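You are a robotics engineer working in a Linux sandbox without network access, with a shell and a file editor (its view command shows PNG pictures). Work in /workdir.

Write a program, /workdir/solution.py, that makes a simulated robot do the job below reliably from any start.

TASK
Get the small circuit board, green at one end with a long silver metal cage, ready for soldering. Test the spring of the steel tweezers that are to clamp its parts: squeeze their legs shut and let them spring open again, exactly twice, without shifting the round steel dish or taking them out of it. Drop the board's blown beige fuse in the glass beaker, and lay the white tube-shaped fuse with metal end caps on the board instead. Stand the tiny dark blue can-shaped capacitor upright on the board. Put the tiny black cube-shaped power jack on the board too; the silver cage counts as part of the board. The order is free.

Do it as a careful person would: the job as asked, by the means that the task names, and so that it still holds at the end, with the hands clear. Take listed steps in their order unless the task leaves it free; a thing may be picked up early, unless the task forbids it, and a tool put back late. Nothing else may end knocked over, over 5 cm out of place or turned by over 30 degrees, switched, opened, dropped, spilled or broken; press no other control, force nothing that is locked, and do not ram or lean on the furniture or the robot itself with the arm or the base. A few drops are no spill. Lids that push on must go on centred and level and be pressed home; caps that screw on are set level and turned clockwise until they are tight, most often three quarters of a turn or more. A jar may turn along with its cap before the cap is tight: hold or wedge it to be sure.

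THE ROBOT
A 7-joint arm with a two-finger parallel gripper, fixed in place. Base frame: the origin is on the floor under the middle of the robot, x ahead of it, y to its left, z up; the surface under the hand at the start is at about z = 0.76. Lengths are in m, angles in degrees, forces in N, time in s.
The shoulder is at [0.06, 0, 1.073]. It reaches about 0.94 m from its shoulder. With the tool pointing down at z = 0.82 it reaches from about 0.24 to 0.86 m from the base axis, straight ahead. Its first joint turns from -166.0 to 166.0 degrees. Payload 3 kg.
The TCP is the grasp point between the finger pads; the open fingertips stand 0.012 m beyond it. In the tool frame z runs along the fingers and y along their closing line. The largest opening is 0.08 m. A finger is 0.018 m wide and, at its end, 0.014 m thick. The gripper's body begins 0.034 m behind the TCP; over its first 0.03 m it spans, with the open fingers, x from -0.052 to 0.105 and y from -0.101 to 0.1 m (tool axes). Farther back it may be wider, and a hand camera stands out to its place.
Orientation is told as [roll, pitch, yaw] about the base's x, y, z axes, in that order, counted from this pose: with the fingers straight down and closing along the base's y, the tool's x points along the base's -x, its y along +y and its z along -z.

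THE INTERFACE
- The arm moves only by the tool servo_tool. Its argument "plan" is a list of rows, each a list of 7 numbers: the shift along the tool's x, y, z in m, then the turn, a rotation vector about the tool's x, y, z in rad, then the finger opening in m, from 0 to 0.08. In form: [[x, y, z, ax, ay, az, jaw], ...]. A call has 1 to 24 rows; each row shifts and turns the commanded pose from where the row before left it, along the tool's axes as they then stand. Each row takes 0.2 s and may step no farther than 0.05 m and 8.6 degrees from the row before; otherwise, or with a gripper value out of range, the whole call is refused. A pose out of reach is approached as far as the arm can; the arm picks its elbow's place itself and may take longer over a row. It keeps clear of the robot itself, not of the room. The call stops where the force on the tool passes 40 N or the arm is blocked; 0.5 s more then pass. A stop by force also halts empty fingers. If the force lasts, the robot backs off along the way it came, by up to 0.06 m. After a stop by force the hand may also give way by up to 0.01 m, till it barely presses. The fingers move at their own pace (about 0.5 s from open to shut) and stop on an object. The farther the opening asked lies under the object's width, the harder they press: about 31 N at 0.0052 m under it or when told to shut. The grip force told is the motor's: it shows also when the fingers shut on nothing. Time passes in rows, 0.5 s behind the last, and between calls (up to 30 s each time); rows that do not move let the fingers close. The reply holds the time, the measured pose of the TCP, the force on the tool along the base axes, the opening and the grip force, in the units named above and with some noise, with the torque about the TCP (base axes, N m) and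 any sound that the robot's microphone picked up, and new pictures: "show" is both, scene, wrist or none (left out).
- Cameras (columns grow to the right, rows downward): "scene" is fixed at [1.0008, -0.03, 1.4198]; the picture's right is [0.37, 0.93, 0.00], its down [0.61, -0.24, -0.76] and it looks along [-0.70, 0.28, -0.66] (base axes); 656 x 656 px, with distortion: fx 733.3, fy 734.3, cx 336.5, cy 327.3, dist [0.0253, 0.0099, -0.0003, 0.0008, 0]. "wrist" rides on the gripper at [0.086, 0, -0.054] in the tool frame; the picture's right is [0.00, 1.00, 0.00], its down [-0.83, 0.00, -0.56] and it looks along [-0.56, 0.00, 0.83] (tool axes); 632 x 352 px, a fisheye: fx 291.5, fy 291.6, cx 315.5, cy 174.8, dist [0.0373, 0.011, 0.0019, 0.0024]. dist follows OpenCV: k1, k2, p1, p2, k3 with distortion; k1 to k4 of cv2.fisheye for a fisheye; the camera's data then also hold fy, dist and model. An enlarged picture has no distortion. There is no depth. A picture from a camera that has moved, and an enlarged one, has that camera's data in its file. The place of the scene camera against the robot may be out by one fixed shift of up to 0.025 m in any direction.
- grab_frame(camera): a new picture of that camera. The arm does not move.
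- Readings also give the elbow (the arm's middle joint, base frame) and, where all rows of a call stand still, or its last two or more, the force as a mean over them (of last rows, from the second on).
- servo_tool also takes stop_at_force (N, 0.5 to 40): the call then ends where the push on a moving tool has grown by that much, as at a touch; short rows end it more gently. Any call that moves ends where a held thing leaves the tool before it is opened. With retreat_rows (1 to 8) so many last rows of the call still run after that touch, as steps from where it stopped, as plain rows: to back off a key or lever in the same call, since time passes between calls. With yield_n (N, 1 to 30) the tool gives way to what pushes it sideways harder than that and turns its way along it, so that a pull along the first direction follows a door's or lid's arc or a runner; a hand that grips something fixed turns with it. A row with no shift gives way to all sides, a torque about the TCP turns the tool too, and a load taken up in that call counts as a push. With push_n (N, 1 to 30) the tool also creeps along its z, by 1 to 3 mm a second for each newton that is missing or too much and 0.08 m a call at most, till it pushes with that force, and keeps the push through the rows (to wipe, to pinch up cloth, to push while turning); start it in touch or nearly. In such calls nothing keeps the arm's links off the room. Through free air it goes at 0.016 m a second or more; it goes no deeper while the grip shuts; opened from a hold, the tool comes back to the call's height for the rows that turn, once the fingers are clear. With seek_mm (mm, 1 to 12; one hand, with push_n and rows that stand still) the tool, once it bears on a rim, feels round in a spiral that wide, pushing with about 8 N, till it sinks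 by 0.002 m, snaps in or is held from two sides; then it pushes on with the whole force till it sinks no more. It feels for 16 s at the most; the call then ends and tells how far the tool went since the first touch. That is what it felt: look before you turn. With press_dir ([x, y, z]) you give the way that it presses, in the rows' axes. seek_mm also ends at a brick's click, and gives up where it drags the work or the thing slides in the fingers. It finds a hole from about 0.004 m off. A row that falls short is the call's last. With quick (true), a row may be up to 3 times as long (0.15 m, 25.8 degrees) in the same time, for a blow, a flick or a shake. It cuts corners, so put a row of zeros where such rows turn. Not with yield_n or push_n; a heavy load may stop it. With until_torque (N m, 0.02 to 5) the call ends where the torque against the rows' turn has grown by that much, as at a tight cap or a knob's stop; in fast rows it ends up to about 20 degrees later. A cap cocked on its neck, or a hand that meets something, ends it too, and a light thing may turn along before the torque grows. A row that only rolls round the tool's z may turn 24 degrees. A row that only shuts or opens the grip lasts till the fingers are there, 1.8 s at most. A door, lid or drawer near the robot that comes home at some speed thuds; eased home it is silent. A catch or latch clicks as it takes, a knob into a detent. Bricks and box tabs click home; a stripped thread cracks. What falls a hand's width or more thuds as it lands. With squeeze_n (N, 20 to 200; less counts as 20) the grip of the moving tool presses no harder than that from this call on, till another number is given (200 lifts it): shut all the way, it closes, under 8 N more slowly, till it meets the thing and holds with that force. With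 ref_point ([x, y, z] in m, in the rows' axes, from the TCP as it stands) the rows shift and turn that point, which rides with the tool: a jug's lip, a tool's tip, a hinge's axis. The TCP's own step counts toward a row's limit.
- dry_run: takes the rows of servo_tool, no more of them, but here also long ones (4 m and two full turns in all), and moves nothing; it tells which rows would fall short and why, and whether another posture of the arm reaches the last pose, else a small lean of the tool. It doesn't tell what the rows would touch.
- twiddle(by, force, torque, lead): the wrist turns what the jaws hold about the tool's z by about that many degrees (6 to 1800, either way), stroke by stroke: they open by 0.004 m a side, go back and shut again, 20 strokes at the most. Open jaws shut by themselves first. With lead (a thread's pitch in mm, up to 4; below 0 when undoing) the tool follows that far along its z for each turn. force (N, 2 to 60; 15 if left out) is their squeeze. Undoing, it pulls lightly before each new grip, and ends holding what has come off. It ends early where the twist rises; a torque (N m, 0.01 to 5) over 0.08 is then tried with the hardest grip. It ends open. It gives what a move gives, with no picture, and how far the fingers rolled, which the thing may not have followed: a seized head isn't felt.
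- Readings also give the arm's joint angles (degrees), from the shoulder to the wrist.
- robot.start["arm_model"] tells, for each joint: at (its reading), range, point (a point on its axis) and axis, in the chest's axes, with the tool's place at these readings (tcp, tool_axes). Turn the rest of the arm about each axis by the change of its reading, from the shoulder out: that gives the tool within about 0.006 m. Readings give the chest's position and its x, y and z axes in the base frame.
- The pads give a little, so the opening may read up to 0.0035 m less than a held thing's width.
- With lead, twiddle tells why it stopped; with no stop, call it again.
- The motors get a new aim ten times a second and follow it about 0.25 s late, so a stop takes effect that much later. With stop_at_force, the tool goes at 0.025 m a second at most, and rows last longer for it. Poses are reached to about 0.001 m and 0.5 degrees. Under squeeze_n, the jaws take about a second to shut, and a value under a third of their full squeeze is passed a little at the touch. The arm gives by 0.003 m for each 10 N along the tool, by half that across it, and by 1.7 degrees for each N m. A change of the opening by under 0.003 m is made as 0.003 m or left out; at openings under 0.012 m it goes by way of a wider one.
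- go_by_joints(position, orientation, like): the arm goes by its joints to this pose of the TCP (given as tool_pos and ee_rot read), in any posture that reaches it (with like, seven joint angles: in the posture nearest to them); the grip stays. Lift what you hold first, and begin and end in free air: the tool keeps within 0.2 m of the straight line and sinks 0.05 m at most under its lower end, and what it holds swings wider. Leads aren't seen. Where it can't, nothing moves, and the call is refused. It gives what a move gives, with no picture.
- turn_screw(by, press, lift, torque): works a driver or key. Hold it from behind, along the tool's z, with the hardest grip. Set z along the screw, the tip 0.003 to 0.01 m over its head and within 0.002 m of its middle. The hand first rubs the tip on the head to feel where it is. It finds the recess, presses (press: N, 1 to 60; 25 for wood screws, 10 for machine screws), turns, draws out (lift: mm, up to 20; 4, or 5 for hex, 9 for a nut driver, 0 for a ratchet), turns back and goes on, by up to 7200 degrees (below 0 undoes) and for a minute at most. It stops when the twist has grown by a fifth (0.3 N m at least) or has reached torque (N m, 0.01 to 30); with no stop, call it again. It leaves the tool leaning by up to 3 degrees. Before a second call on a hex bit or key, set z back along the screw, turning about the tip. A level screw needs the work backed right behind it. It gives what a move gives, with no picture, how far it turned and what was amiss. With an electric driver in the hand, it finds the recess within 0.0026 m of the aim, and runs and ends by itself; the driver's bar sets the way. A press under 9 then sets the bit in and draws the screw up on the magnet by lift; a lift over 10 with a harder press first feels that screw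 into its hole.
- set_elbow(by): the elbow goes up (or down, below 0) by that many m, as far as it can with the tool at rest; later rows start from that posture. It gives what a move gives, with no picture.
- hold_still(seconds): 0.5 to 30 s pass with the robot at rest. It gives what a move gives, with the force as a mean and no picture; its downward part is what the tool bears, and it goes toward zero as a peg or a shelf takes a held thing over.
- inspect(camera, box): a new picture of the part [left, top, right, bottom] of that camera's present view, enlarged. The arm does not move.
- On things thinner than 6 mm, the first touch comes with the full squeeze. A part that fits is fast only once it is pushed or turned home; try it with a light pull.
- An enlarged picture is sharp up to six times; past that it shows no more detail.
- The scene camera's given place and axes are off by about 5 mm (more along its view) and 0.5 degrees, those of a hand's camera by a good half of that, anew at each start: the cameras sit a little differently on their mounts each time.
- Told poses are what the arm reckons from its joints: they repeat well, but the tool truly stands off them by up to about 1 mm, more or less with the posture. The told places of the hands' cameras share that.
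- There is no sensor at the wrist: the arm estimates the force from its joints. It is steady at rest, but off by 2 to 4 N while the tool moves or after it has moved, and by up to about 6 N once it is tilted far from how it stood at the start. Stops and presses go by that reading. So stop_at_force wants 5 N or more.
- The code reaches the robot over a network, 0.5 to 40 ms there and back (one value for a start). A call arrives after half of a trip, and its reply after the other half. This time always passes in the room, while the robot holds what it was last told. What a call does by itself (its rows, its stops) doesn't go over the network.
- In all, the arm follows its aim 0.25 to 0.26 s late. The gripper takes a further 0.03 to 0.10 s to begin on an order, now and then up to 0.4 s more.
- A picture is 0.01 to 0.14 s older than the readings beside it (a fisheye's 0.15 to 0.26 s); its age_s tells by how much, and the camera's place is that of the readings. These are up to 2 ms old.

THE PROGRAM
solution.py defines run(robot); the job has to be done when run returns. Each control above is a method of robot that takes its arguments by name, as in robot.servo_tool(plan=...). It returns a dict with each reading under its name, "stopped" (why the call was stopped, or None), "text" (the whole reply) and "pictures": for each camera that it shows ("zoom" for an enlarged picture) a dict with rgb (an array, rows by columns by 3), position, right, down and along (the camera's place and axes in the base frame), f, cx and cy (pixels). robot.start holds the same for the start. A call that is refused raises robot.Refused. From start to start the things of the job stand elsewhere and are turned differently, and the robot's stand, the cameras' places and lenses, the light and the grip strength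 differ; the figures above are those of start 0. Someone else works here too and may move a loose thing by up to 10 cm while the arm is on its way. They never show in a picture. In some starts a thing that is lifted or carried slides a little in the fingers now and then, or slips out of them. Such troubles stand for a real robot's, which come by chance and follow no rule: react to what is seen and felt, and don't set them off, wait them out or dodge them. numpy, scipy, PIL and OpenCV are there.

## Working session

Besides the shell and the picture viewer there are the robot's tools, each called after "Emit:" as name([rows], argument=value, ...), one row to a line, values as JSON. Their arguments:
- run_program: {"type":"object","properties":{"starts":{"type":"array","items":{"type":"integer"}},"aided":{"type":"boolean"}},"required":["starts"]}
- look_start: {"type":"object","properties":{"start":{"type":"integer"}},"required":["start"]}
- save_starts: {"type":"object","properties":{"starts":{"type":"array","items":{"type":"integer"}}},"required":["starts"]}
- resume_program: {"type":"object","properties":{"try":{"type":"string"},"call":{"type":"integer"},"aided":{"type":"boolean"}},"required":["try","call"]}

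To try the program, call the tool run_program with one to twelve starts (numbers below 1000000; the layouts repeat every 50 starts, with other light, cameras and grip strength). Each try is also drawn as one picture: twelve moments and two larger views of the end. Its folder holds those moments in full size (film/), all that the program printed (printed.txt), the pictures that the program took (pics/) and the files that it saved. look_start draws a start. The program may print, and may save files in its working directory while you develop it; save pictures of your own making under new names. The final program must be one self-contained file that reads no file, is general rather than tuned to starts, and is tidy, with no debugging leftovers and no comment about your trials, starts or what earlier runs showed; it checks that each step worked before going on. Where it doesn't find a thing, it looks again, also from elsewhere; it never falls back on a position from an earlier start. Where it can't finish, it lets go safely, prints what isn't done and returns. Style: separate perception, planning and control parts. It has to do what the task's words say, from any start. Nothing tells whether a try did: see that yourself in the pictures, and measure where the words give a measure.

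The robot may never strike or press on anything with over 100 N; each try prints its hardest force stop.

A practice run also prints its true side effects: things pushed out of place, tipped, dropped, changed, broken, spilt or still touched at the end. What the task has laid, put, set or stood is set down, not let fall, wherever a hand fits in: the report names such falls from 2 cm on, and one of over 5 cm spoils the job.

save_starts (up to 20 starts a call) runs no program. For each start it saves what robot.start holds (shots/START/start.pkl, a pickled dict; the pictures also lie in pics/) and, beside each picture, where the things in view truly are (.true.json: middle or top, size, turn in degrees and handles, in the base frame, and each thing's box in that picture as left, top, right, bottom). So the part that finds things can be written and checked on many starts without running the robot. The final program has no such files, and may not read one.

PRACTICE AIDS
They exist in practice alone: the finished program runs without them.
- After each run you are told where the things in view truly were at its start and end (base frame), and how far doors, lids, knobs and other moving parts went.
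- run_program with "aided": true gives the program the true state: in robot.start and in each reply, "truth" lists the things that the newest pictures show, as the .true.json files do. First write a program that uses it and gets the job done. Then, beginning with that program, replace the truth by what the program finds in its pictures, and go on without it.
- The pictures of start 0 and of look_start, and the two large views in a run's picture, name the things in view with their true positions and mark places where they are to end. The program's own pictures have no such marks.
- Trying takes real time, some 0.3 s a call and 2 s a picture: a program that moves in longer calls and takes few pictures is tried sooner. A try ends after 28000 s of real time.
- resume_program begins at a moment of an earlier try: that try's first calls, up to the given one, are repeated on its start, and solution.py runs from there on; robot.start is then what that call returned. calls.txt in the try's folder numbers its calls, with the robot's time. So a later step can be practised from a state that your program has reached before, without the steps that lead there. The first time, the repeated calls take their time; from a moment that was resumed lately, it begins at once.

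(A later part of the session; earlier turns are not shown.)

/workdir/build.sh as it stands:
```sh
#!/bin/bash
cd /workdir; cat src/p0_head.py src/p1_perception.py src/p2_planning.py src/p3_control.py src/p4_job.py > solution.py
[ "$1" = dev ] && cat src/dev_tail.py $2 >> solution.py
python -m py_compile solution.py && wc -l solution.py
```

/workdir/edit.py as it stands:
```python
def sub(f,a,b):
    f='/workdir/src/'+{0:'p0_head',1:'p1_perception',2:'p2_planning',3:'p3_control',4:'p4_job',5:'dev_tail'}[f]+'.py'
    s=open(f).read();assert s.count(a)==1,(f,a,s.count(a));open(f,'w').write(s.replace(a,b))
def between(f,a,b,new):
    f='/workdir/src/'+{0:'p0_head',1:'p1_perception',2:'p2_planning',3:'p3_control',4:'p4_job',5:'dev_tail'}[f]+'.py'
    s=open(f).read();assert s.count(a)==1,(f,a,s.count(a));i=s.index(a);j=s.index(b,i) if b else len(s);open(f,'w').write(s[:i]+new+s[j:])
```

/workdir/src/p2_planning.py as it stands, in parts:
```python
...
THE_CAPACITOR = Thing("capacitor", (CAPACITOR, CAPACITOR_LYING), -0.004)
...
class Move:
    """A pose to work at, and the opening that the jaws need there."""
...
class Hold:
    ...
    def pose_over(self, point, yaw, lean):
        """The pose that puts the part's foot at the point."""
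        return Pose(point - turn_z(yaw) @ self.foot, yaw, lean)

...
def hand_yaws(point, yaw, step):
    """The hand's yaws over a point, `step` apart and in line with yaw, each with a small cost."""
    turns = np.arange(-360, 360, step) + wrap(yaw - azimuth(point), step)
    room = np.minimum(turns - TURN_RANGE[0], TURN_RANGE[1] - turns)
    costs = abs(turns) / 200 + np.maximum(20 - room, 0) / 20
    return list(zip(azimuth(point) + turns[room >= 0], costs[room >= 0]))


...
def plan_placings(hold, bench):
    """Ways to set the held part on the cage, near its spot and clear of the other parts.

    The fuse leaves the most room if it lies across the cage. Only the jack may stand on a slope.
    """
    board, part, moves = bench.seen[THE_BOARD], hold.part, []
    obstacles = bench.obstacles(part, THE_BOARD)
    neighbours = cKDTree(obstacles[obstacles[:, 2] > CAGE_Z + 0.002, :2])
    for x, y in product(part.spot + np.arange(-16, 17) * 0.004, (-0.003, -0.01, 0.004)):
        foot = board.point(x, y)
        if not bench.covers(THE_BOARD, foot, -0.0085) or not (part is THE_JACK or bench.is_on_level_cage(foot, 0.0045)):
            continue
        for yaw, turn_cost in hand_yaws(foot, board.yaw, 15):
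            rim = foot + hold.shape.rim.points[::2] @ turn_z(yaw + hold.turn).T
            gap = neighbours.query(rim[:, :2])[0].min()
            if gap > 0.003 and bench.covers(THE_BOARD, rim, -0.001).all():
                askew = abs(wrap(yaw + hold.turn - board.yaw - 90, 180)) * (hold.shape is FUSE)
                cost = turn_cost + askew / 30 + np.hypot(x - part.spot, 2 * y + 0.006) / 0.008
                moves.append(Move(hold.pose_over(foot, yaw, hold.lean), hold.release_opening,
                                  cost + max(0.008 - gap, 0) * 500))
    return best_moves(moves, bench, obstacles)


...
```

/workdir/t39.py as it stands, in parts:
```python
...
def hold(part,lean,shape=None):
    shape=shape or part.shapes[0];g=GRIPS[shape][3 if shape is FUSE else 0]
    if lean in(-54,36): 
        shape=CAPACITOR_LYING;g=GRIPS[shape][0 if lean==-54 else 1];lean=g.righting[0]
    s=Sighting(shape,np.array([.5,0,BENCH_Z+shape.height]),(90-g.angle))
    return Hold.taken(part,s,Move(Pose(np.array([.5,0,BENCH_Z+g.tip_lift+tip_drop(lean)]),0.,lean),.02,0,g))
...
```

```bash
cd /workdir && time python t39.py; cat src/p3_control.py
```

```text
33
132 cost pct 50/90/max [[ 0.1   1.8   4.2 ]
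 [ 0.4   1.66  9.8 ]
 [ 0.4   1.59 99.  ]]
('029_start257', (32, 0, 32), [(4.2, -34, -3, 75), (6.3, -3, -3, 30), (99, 0, 0, 0)])
('028_start74', (0, 0, 0), [(2.1, -38, -3, 15), (5.5, -7, 4, 45), (11.6, -24, 4, 0)])
('039_start331', (32, 0, 32), [(3.6, -26, -3, 75), (9.8, -3, 4, 60), (9.1, -44, -10, 15)])
('039_start331', (0, 0, 0), [(2.3, -42, -3, 0), (5.6, -15, 4, 30), (7.2, 0, -10, 60)])
('041_start423', (-20, 0, -54), [(2.3, -26, -3, 60), (5.5, -51, 4, 45), (1.9, 0, -3, 90)])
('041_start423', (32, 0, 32), [(1.7, -26, -3, 45), (5.3, -51, -3, 0), (0.7, -4, -3, 0)])
('041_start423', (0, 0, 0), [(1.1, -26, -3, 30), (4.4, -47, -3, 15), (0.3, -4, -3, 30)])
('039_start417', (32, 0, 32), [(3.4, -30, -3, 0), (0.9, -51, -3, 0), (1.1, 0, -3, 45)])
('039_start417', (-20, 0, -54), [(0.1, -26, -3, 0), (0.3, -47, -3, 15), (3.3, -4, -3, 90)])
('028_start71', (-20, 0, -54), [(0.9, -26, -3, 0), (0.4, -47, -3, 0), (3.3, -4, -3, 90)])
('028_start70', (20, 20, 36), [(1.1, -26, -3, 0), (3.0, -51, -3, 30), (0.5, -4, -3, 75)])
('029_start263', (-20, 0, -54), [(0.0, -26, -3, 0), (0.4, -47, -3, 0), (2.8, -4, -3, 45)])
('028_start74', (20, 20, 36), [(0.9, -26, -3, 0), (2.8, -47, 4, 30), (0.6, -4, -3, 60)])
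('028_start70', (0, 0, 0), [(2.6, -30, -3, 30), (2.0, -47, 4, 30), (2.2, 0, -3, 60)])


# ----------------------------------------------------------------------------------------------
# Control
# ----------------------------------------------------------------------------------------------

STILL_ROWS = 4


class Setback(Exception):
    """A step did not go as planned, and may be tried again."""


class Arm:
    """Moves the hand. Each move starts from the measured pose, so that errors do not add up."""

    ROWS_PER_CALL = 24
    REST_JOINTS = (-20.0, 0.0, 131.0, 0.0, 69.0, 0.0)

    def __init__(self, robot, rest_pose):
        self.robot = robot
        self.rest_pose = rest_pose
        self.reading = robot.start
        self.jaw = float(min(robot.start["opening"], MAX_OPENING))
        self.pose = Pose(np.zeros(3), 0.0)
        self.struck_z = 0.0
        self._take_measured_pose()

    @property
    def pos(self):
        return np.array(self.reading["tool_pos"], float)

    @property
    def axes(self):
        turned = Rotation.from_euler("xyz", self.reading["ee_rot"], degrees=True).as_matrix()
        return turned @ np.diag([-1.0, 1.0, -1.0])

    @property
    def opening(self):
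        return self.reading["opening"]

    def above_strikes(self, z):
        """The height to travel at: z, or more if that is not well above where the hand has struck something."""
        return max(z, self.struck_z + 0.12)

    def _take_measured_pose(self):
        axes = self.axes
        yaw = self.pose.yaw + wrap(azimuth(axes[:, 1]) - 90 - self.pose.yaw)
        lean = np.degrees(np.arctan2(axes[:, 2] @ heading(yaw), -axes[2, 2]))
        self.pose = Pose(self.pos, yaw, float(lean))
        self._told_axes = axes

    def _rows(self, poses):
        rows, pos, axes = [], self.pose.pos, self._told_axes
        for pose in poses:
            turn = Rotation.from_matrix(axes.T @ pose.axes).as_rotvec()
            rows.append([*map(float, axes.T @ (pose.pos - pos)), *map(float, turn), self.jaw])
            pos, axes = pose.pos, pose.axes
        return rows

    def can_reach(self, *goals):
        poses, last = [], self.pose
        for goal in goals:
            poses += last.steps_to(goal, step=0.3, turn=60.0)
            last = goal
        try:
            return "fall short" not in self.robot.dry_run(plan=self._rows(poses))["text"]
        except self.robot.Refused:
            return False

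    def move(self, *goals, step=0.04, settle=0, **options):
        """Goes through the goals in straight lines. Tells whether it got to the last."""
        poses, last = [], self.pose
        for goal in goals:
            poses += last.steps_to(goal, step)
            last = goal
        poses += [last] * settle
        arrived = True
        for first in range(0, len(poses), self.ROWS_PER_CALL):
            part = poses[first:first + self.ROWS_PER_CALL]
            self.reading = self.robot.servo_tool(plan=self._rows(part), **options)
            self.pose, self._told_axes = part[-1], part[-1].axes
            arrived = not (self.reading["stopped"] or "out of reach" in self.reading["text"]
                           or np.linalg.norm(self.pos - self.pose.pos) > 0.012)
            if not arrived:
                break
        stop = self.reading["stopped"]
        if stop and "held thing" not in stop and "stop_at_force" not in options:
            self.struck_z = max(self.struck_z, self.pos[2])
        self._take_measured_pose()
        return arrived

    def go(self, *goals, **options):
        if not self.move(*goals, **options):
            raise Setback(self.reading["stopped"] or "the arm fell short of its goal")

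    @property
    def is_twisted(self):
        """Whether the elbow has wandered far from over the line between shoulder and hand."""
        return abs(self.reading["joint angles"][2]) > 50

    def rest(self):
        """Goes from free air to the rest pose, and there into a posture with room in every joint."""
        goal = self.rest_pose
        if not self.move(*route(self.pose, goal, self.above_strikes(SAFE_Z))):
            self.reading = self.robot.set_elbow(by=0.3)
            self._take_measured_pose()
            self.move(*route(replace(self.pose, lean=0.0), goal, self.above_strikes(SAFE_Z)))
        if self.pos[2] > SAFE_Z - 0.04:
            with suppress(self.robot.Refused):
                self.reading = self.robot.go_by_joints(position=goal.pos.tolist(), orientation=[0.0, 0.0, goal.yaw],
                                                       like=[goal.yaw, *self.REST_JOINTS])
                self.pose = goal
            self._take_measured_pose()

    def feel_to(self, pose):
        """Goes to the pose slowly, and stops at a touch. Tells whether it got there."""
        return self.move(pose, step=0.005, settle=2, stop_at_force=8)

    def lower_onto(self, pose):
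        """Goes down to the pose, or as far as a light touch. Gives the height that is left."""
        self.move(pose, step=0.001, stop_at_force=6)
        return self.pos[2] - pose.pos[2]

    def set_jaws(self, opening):
        self.jaw = float(np.clip(opening, 0.0, MAX_OPENING))
        self.reading = self.robot.servo_tool(plan=[[0.0] * 6 + [self.jaw]])
        if self.reading["stopped"]:
            self._take_measured_pose()
        return self.opening


class Eye:
    """Takes pictures with the hand's camera."""

    def __init__(self, robot, arm):
        self.robot = robot
        self.arm = arm
        self.mount = np.zeros(6)
        self.lens = View(robot.start["pictures"]["wrist"])
        self.axes_in_tool = self.lens.axes @ arm.axes

    def overview(self):
        """An enlarged picture of the part of the view that is free of the fingers."""
        middle, side = self.lens.centre[0], 0.7 * self.lens.size[1]
        return self.enlarge([middle - side / 2, 0, middle + side / 2, side])

    def frame(self):
        return View(self.robot.grab_frame(camera="wrist")["pictures"]["wrist"], self.mount)

    def enlarge(self, box):
        reply = self.robot.inspect(camera="wrist", box=[int(round(side)) for side in box])
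        return View(reply["pictures"]["zoom"], self.mount)

    def close_up(self, point, radius):
        """An enlarged picture of all that lies within radius of the point."""
        in_tool = (point - self.arm.pos) @ self.arm.axes - CAMERA_AT
        middle = self.lens.project_local(self.axes_in_tool @ in_tool)
        half = self.lens.focal[0] * np.arctan(radius / np.linalg.norm(in_tool))
        half = np.clip(half, 40, self.lens.size[1] / 2)
        middle = np.clip(middle, half, self.lens.size - half)
        return self.enlarge([*(middle - half), *(middle + half)])
real	0m32.428s
user	0m59.065s
sys	0m0.220s
```

```bash
cd /workdir && cp -r src src_v6a && sed -n 1,140p src/p1_perception.py
```

```text
# ----------------------------------------------------------------------------------------------
# Perception: what the things look like
# ----------------------------------------------------------------------------------------------

@dataclass(frozen=True)
class Edge:
    """Points along an edge of a thing, in its own frame, with their level normals.

    A signed edge is brighter on the side of its normals. An edge with a bulge is the outline of
    a lying cylinder of that radius, which looks wider at a slant. An edge that does not show on
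    every ground has a low weight.
    """
    points: np.ndarray
    normals: np.ndarray
    signed: bool = True
    bulge: float = 0.0
    weight: float = 1.0


def line(start, end, z=0.0, pitch=1.5, **kind):
    """A straight edge, given in mm. Its normal points to the right of its way."""
    start, way = np.array([*start, z], float), np.array([*np.subtract(end, start), 0.0])
    count = max(1, round(np.linalg.norm(way) / pitch))
    normal = np.array([way[1], -way[0], 0.0]) / np.linalg.norm(way)
    points = start + way * (np.arange(count)[:, None] + 0.5) / count
    return Edge(points / 1000, np.tile(normal, (count, 1)), **kind)


def circle(radius, z=0.0, count=24, middle=(0, 0), dark_inside=True, **kind):
    spokes = np.array([heading(angle) for angle in np.arange(count) * 360 / count])
    return Edge((spokes * radius + [*middle, z]) / 1000, spokes if dark_inside else -spokes, **kind)


def joined(*edges):
    return replace(edges[0], points=np.vstack([edge.points for edge in edges]),
                   normals=np.vstack([edge.normals for edge in edges]))


def dark_patch(left, bottom, right, top, **kind):
    corners = [(left, bottom), (right, bottom), (right, top), (left, top)]
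    return joined(*(line(corners[i - 1], corners[i], **kind) for i in range(4)))


class Shape:
    """The edges by which a thing is known. Their frame lies `height` above the thing's foot.

    The shape looks the same after a turn by `period`; 0 stands for a round one. `rim` is the outline
    of its top. It is searched for in steps of `cell`, and a fit counts from the score `sure` on.
    Each of its `tests` rates the colours of a fit from 0 to 1.
    """

    def __init__(self, height, period, edges, rim=None, sure=0.5, tests=(), cell=0.0005):
        self.height, self.period, self.rim = height, period, rim
        self.sure, self.tests, self.cell = sure, tests, cell
        self.weights = np.array([edge.weight for edge in edges]) / sum(edge.weight for edge in edges)
        counts = [len(edge.points) for edge in edges]
        self.points = np.vstack([edge.points for edge in edges])
        self.normals = np.vstack([edge.normals for edge in edges])
        self.signed = np.repeat([edge.signed for edge in edges], counts)
        self.bulge = np.repeat([edge.bulge for edge in edges], counts)
        self.edge_of = np.repeat(np.arange(len(edges)), counts)
        self.radius = float(np.linalg.norm(self.points[:, :2], axis=1).max())

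    def rate(self, support):
        """One figure from 0 to 1 that is high only where every edge has support."""
        means = np.bincount(self.edge_of, support) / np.bincount(self.edge_of)
        return float(np.prod((means + 0.1) ** self.weights) - 0.1)


@dataclass(frozen=True)
class Sighting:
    shape: Shape
    pos: np.ndarray
    yaw: float = 0.0
    score: float = 0.0
    calm: float = 1.0

    @property
    def foot_z(self):
        return self.pos[2] - self.shape.height

    @property
    def certainty(self):
        """1 or more for a fit that counts."""
        return self.score / self.shape.sure

    @property
    def rim(self):
        return self.pos + self.shape.rim.points @ turn_z(self.yaw).T

    def point(self, x, y=0.0, z=0.0):
        return self.pos + turn_z(self.yaw) @ [x, y, z]

    def outline(self, view):
        """The shape's points and normals in the base frame, as that view sees them."""
        turn = turn_z(self.yaw)
        points, normals = self.pos + self.shape.points @ turn.T, self.shape.normals @ turn.T
        rays = points - view.pos
        slant = np.sum(rays * normals, axis=1) / rays[:, 2]
        return points + normals * (self.shape.bulge * (np.hypot(1, slant) - 1))[:, None], normals


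def sample(image, pixels):
    pixels = np.asarray(pixels, np.float32)
    flat = pixels.reshape(len(pixels), -1, 2)
    values = cv2.remap(image, flat[..., 0], flat[..., 1], cv2.INTER_LINEAR, borderMode=cv2.BORDER_REPLICATE)
    return values.reshape(pixels.shape[:-1] + image.shape[2:])


def saturate(contrast, knee=0.012):
    return contrast ** 2 / (contrast ** 2 + knee ** 2)


def colours_along(edge, sighting, view):
    pixels = view.project(sighting.pos + edge.points @ turn_z(sighting.yaw).T)
    return sample(view.rgb, pixels[:, None])[:, 0].astype(float)


def tone(edges, sighting, view):
    """How bright the thing is along these lines, and how much redder than blue, as logarithms."""
    colour = np.log(np.median(np.vstack([colours_along(edge, sighting, view) for edge in edges]), axis=0) + 2)
    return np.array([colour.mean(), colour[0] - colour[2]])


def plain_along(edges, shade=0.0):
    """The test that the colour does not change along these lines. Of a steady change, `shade` is let pass."""
    def test(sighting, view):
        rows = [colours_along(edge, sighting, view).mean(axis=1) for edge in edges]
        unrest = np.mean([np.std((1 - shade) * row + shade * detrend(row)) / (row.mean() + 40) for row in rows])
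        return 1 - 0.7 * saturate(unrest ** 2, 0.07 ** 2)
    return test


def pale_along(edges):
    """The test that the thing is far from black along these lines."""
    def test(sighting, view):
        return np.interp(np.exp(tone(edges, sighting, view)[0]), (35, 60), (0.4, 1))
    return test
```

```bash
cd /workdir && cat ds.py | head -40
```

```text
import pickle,cv2,numpy as np
exec(open('/workdir/src/p0_head.py').read())
exec(open('/workdir/src/p1_perception.py').read())
exec(open('/workdir/src/p2_planning.py').read())
from tools import tile
def data(s,run='007'):
    D=pickle.load(open(f'/workdir/runs/{run}_start{s}/data.pkl','rb'))
    for d in D:
        d['pic']['rgb']=cv2.imdecode(d['pic']['rgb'],1)
    return D
def show(name,im): cv2.imwrite(f'/workdir/v/{name}.png',im[...,::-1] if im.ndim==3 else im)
def ortho_dev(v,c,yaw,hx,hy,res):
    xs=np.arange(-hx,hx+1e-9,res);ys=np.arange(hy,-hy-1e-9,-res)
    P=c+xs[None,:,None]*heading(yaw)+ys[:,None,None]*heading(yaw+90)
    uv=v.project(P).astype(np.float32)
    return cv2.remap(v.rgb,uv[...,0],uv[...,1],cv2.INTER_CUBIC)
def mounts(): return pickle.load(open('/workdir/mounts.pkl','rb'))
def draw(v,x,r=None,size=300):
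    P,_=x.outline(v);uv=v.project(P);c=v.project(x.pos);r=r or int(max(30,1.7*x.shape.radius/v.pixel_size(x.pos)))
    k=size/(2*r);A=np.array([[k,0,size/2-k*c[0]],[0,k,size/2-k*c[1]]]);im=cv2.warpAffine(v.rgb,A,(size,size),flags=cv2.INTER_CUBIC)
    for p in uv: cv2.circle(im,tuple(np.round((A@[*p,1])*16).astype(int)),16,(255,0,0),-1,cv2.LINE_AA,4)
    cv2.putText(im,'%.2f'%x.score,(3,16),0,.55,(255,255,0),2)
    return im
import json,glob,os
def pic(run,name):
    d=json.load(open(f'/workdir/runs/{run}/pics/{name}.json'));d['rgb']=cv2.imread(f'/workdir/runs/{run}/pics/{name}.png')[...,::-1];return d
def names(run,kind='zoom'): return sorted([os.path.basename(f)[:-4] for f in glob.glob(f'/workdir/runs/{run}/pics/*_{kind}.png')],key=lambda n:int(n.split('_')[0]))
def best_fit(shape, view, near, within=0.02, foot_z=BENCH_Z):
    return next(iter(locate(shape, view, near, within, foot_z)), Sighting(shape, np.asarray(near)))
THINGS={t.name:t for t in (THE_BOARD,THE_DISH,THE_TWEEZERS,THE_BEAKER,OLD_FUSE,NEW_FUSE,THE_JACK,THE_CAPACITOR)}
def bench_of(f):
    d=pickle.load(open(f,'rb'));b=Bench();b.clutter=d['clutter'].astype(float)
    for n,(p,y,s,*k) in d['seen'].items(): b.seen[THINGS[n]]=Sighting(THINGS[n].shapes[k[0] if k else 0],p,y,s)
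    return b,d['args']
def plot(b,c,half=.3,size=700,moves=()):
    im=np.full((size,size,3),255,np.uint8);k=size/2/half
    f=lambda p:(int(size/2-(p[1]-c[1])*k),int(size/2-(p[0]-c[0])*k))
    for p in b.clutter[np.argsort(b.clutter[:,2])]:
        col=cv2.applyColorMap(np.uint8([[np.clip(np.sqrt(max(p[2]-.76,0)/.2),0,1)*255]]),cv2.COLORMAP_JET)[0,0][::-1]
        cv2.circle(im,f(p),2,tuple(map(int,col)),-1)
```

```bash
cd /workdir && python - <<'E'
from edit import *
sub(2,'''    The fuse leaves the most room if it lies across the cage. Only the jack may stand on a slope.
''','''    The fuse leaves the most room if it lies across the cage. Only the jack may stand on a slope, and
    the capacitor's spot is kept free for it, for it comes last.
''')
sub(2,'''        for yaw, turn_cost in hand_yaws(foot, board.yaw, 15):
            rim = foot''','''        intrusion = max(0.014 - abs(x - THE_CAPACITOR.spot), 0) * (part is not THE_CAPACITOR)
        place_cost = np.hypot(x - part.spot, 2 * y + 0.006) / 0.008 + intrusion * 400
        for yaw, turn_cost in hand_yaws(foot, board.yaw, 15):
            rim = foot''')
sub(2,'''                cost = turn_cost + askew / 30 + np.hypot(x - part.spot, 2 * y + 0.006) / 0.008
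                moves.append(Move(hold.pose_over(foot, yaw, hold.lean), hold.release_opening,
                                  cost + max(0.008 - gap, 0) * 500))
''','''                cost = place_cost + turn_cost + askew / 30 + max(0.008 - gap, 0) * 500
                moves.append(Move(hold.pose_over(foot, yaw, hold.lean), hold.release_opening, cost))
''')
E
python t39.py
```

```text
33
132 cost pct 50/90/max [[ 0.1   1.8   4.2 ]
 [ 0.4   1.66 10.2 ]
 [ 0.4   1.49  7.3 ]]
('039_start331', (32, 0, 32), [(3.6, -26, -3, 75), (10.2, -51, -10, 0), (2.6, 0, 4, 45)])
('029_start257', (32, 0, 32), [(4.2, -34, -3, 75), (9.0, 5, 4, 60), (7.3, -12, -10, 0)])
('028_start74', (0, 0, 0), [(2.1, -38, -3, 15), (7.8, -51, 4, 15), (1.4, -8, -3, 45)])
('039_start331', (0, 0, 0), [(2.3, -42, -3, 0), (6.8, -15, 4, 30), (7.2, 0, -10, 60)])
('041_start423', (-20, 0, -54), [(2.3, -26, -3, 60), (5.5, -51, 4, 45), (1.9, 0, -3, 90)])
('041_start423', (32, 0, 32), [(1.7, -26, -3, 45), (5.3, -51, -3, 0), (0.7, -4, -3, 0)])
('041_start423', (0, 0, 0), [(1.1, -26, -3, 30), (4.4, -47, -3, 15), (0.3, -4, -3, 30)])
('039_start417', (32, 0, 32), [(3.4, -30, -3, 0), (0.9, -51, -3, 0), (1.1, 0, -3, 45)])
('039_start417', (-20, 0, -54), [(0.1, -26, -3, 0), (0.3, -47, -3, 15), (3.3, -4, -3, 90)])
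('028_start71', (-20, 0, -54), [(0.9, -26, -3, 0), (0.4, -47, -3, 0), (3.3, -4, -3, 90)])
('028_start70', (20, 20, 36), [(1.1, -26, -3, 0), (3.0, -51, -3, 30), (0.5, -4, -3, 75)])
('029_start263', (-20, 0, -54), [(0.0, -26, -3, 0), (0.4, -47, -3, 0), (2.8, -4, -3, 45)])
('028_start74', (20, 20, 36), [(0.9, -26, -3, 0), (2.8, -47, 4, 30), (0.6, -4, -3, 60)])
('028_start70', (0, 0, 0), [(2.6, -30, -3, 30), (2.0, -47, 4, 30), (2.2, 0, -3, 60)])
```

```bash
cd /workdir && ./build.sh && python lint.py; awk 'length>120' solution.py; rm -rf src_v6; cp -r src src_v6; cp solution.py final_v6.py; tail -5 solution.py
```

```text
1746 solution.py


def run(robot):
    faults = Job(robot).run()
    print("Not done: " + "; ".join(faults) + "." if faults else "The board is ready for soldering.")
```

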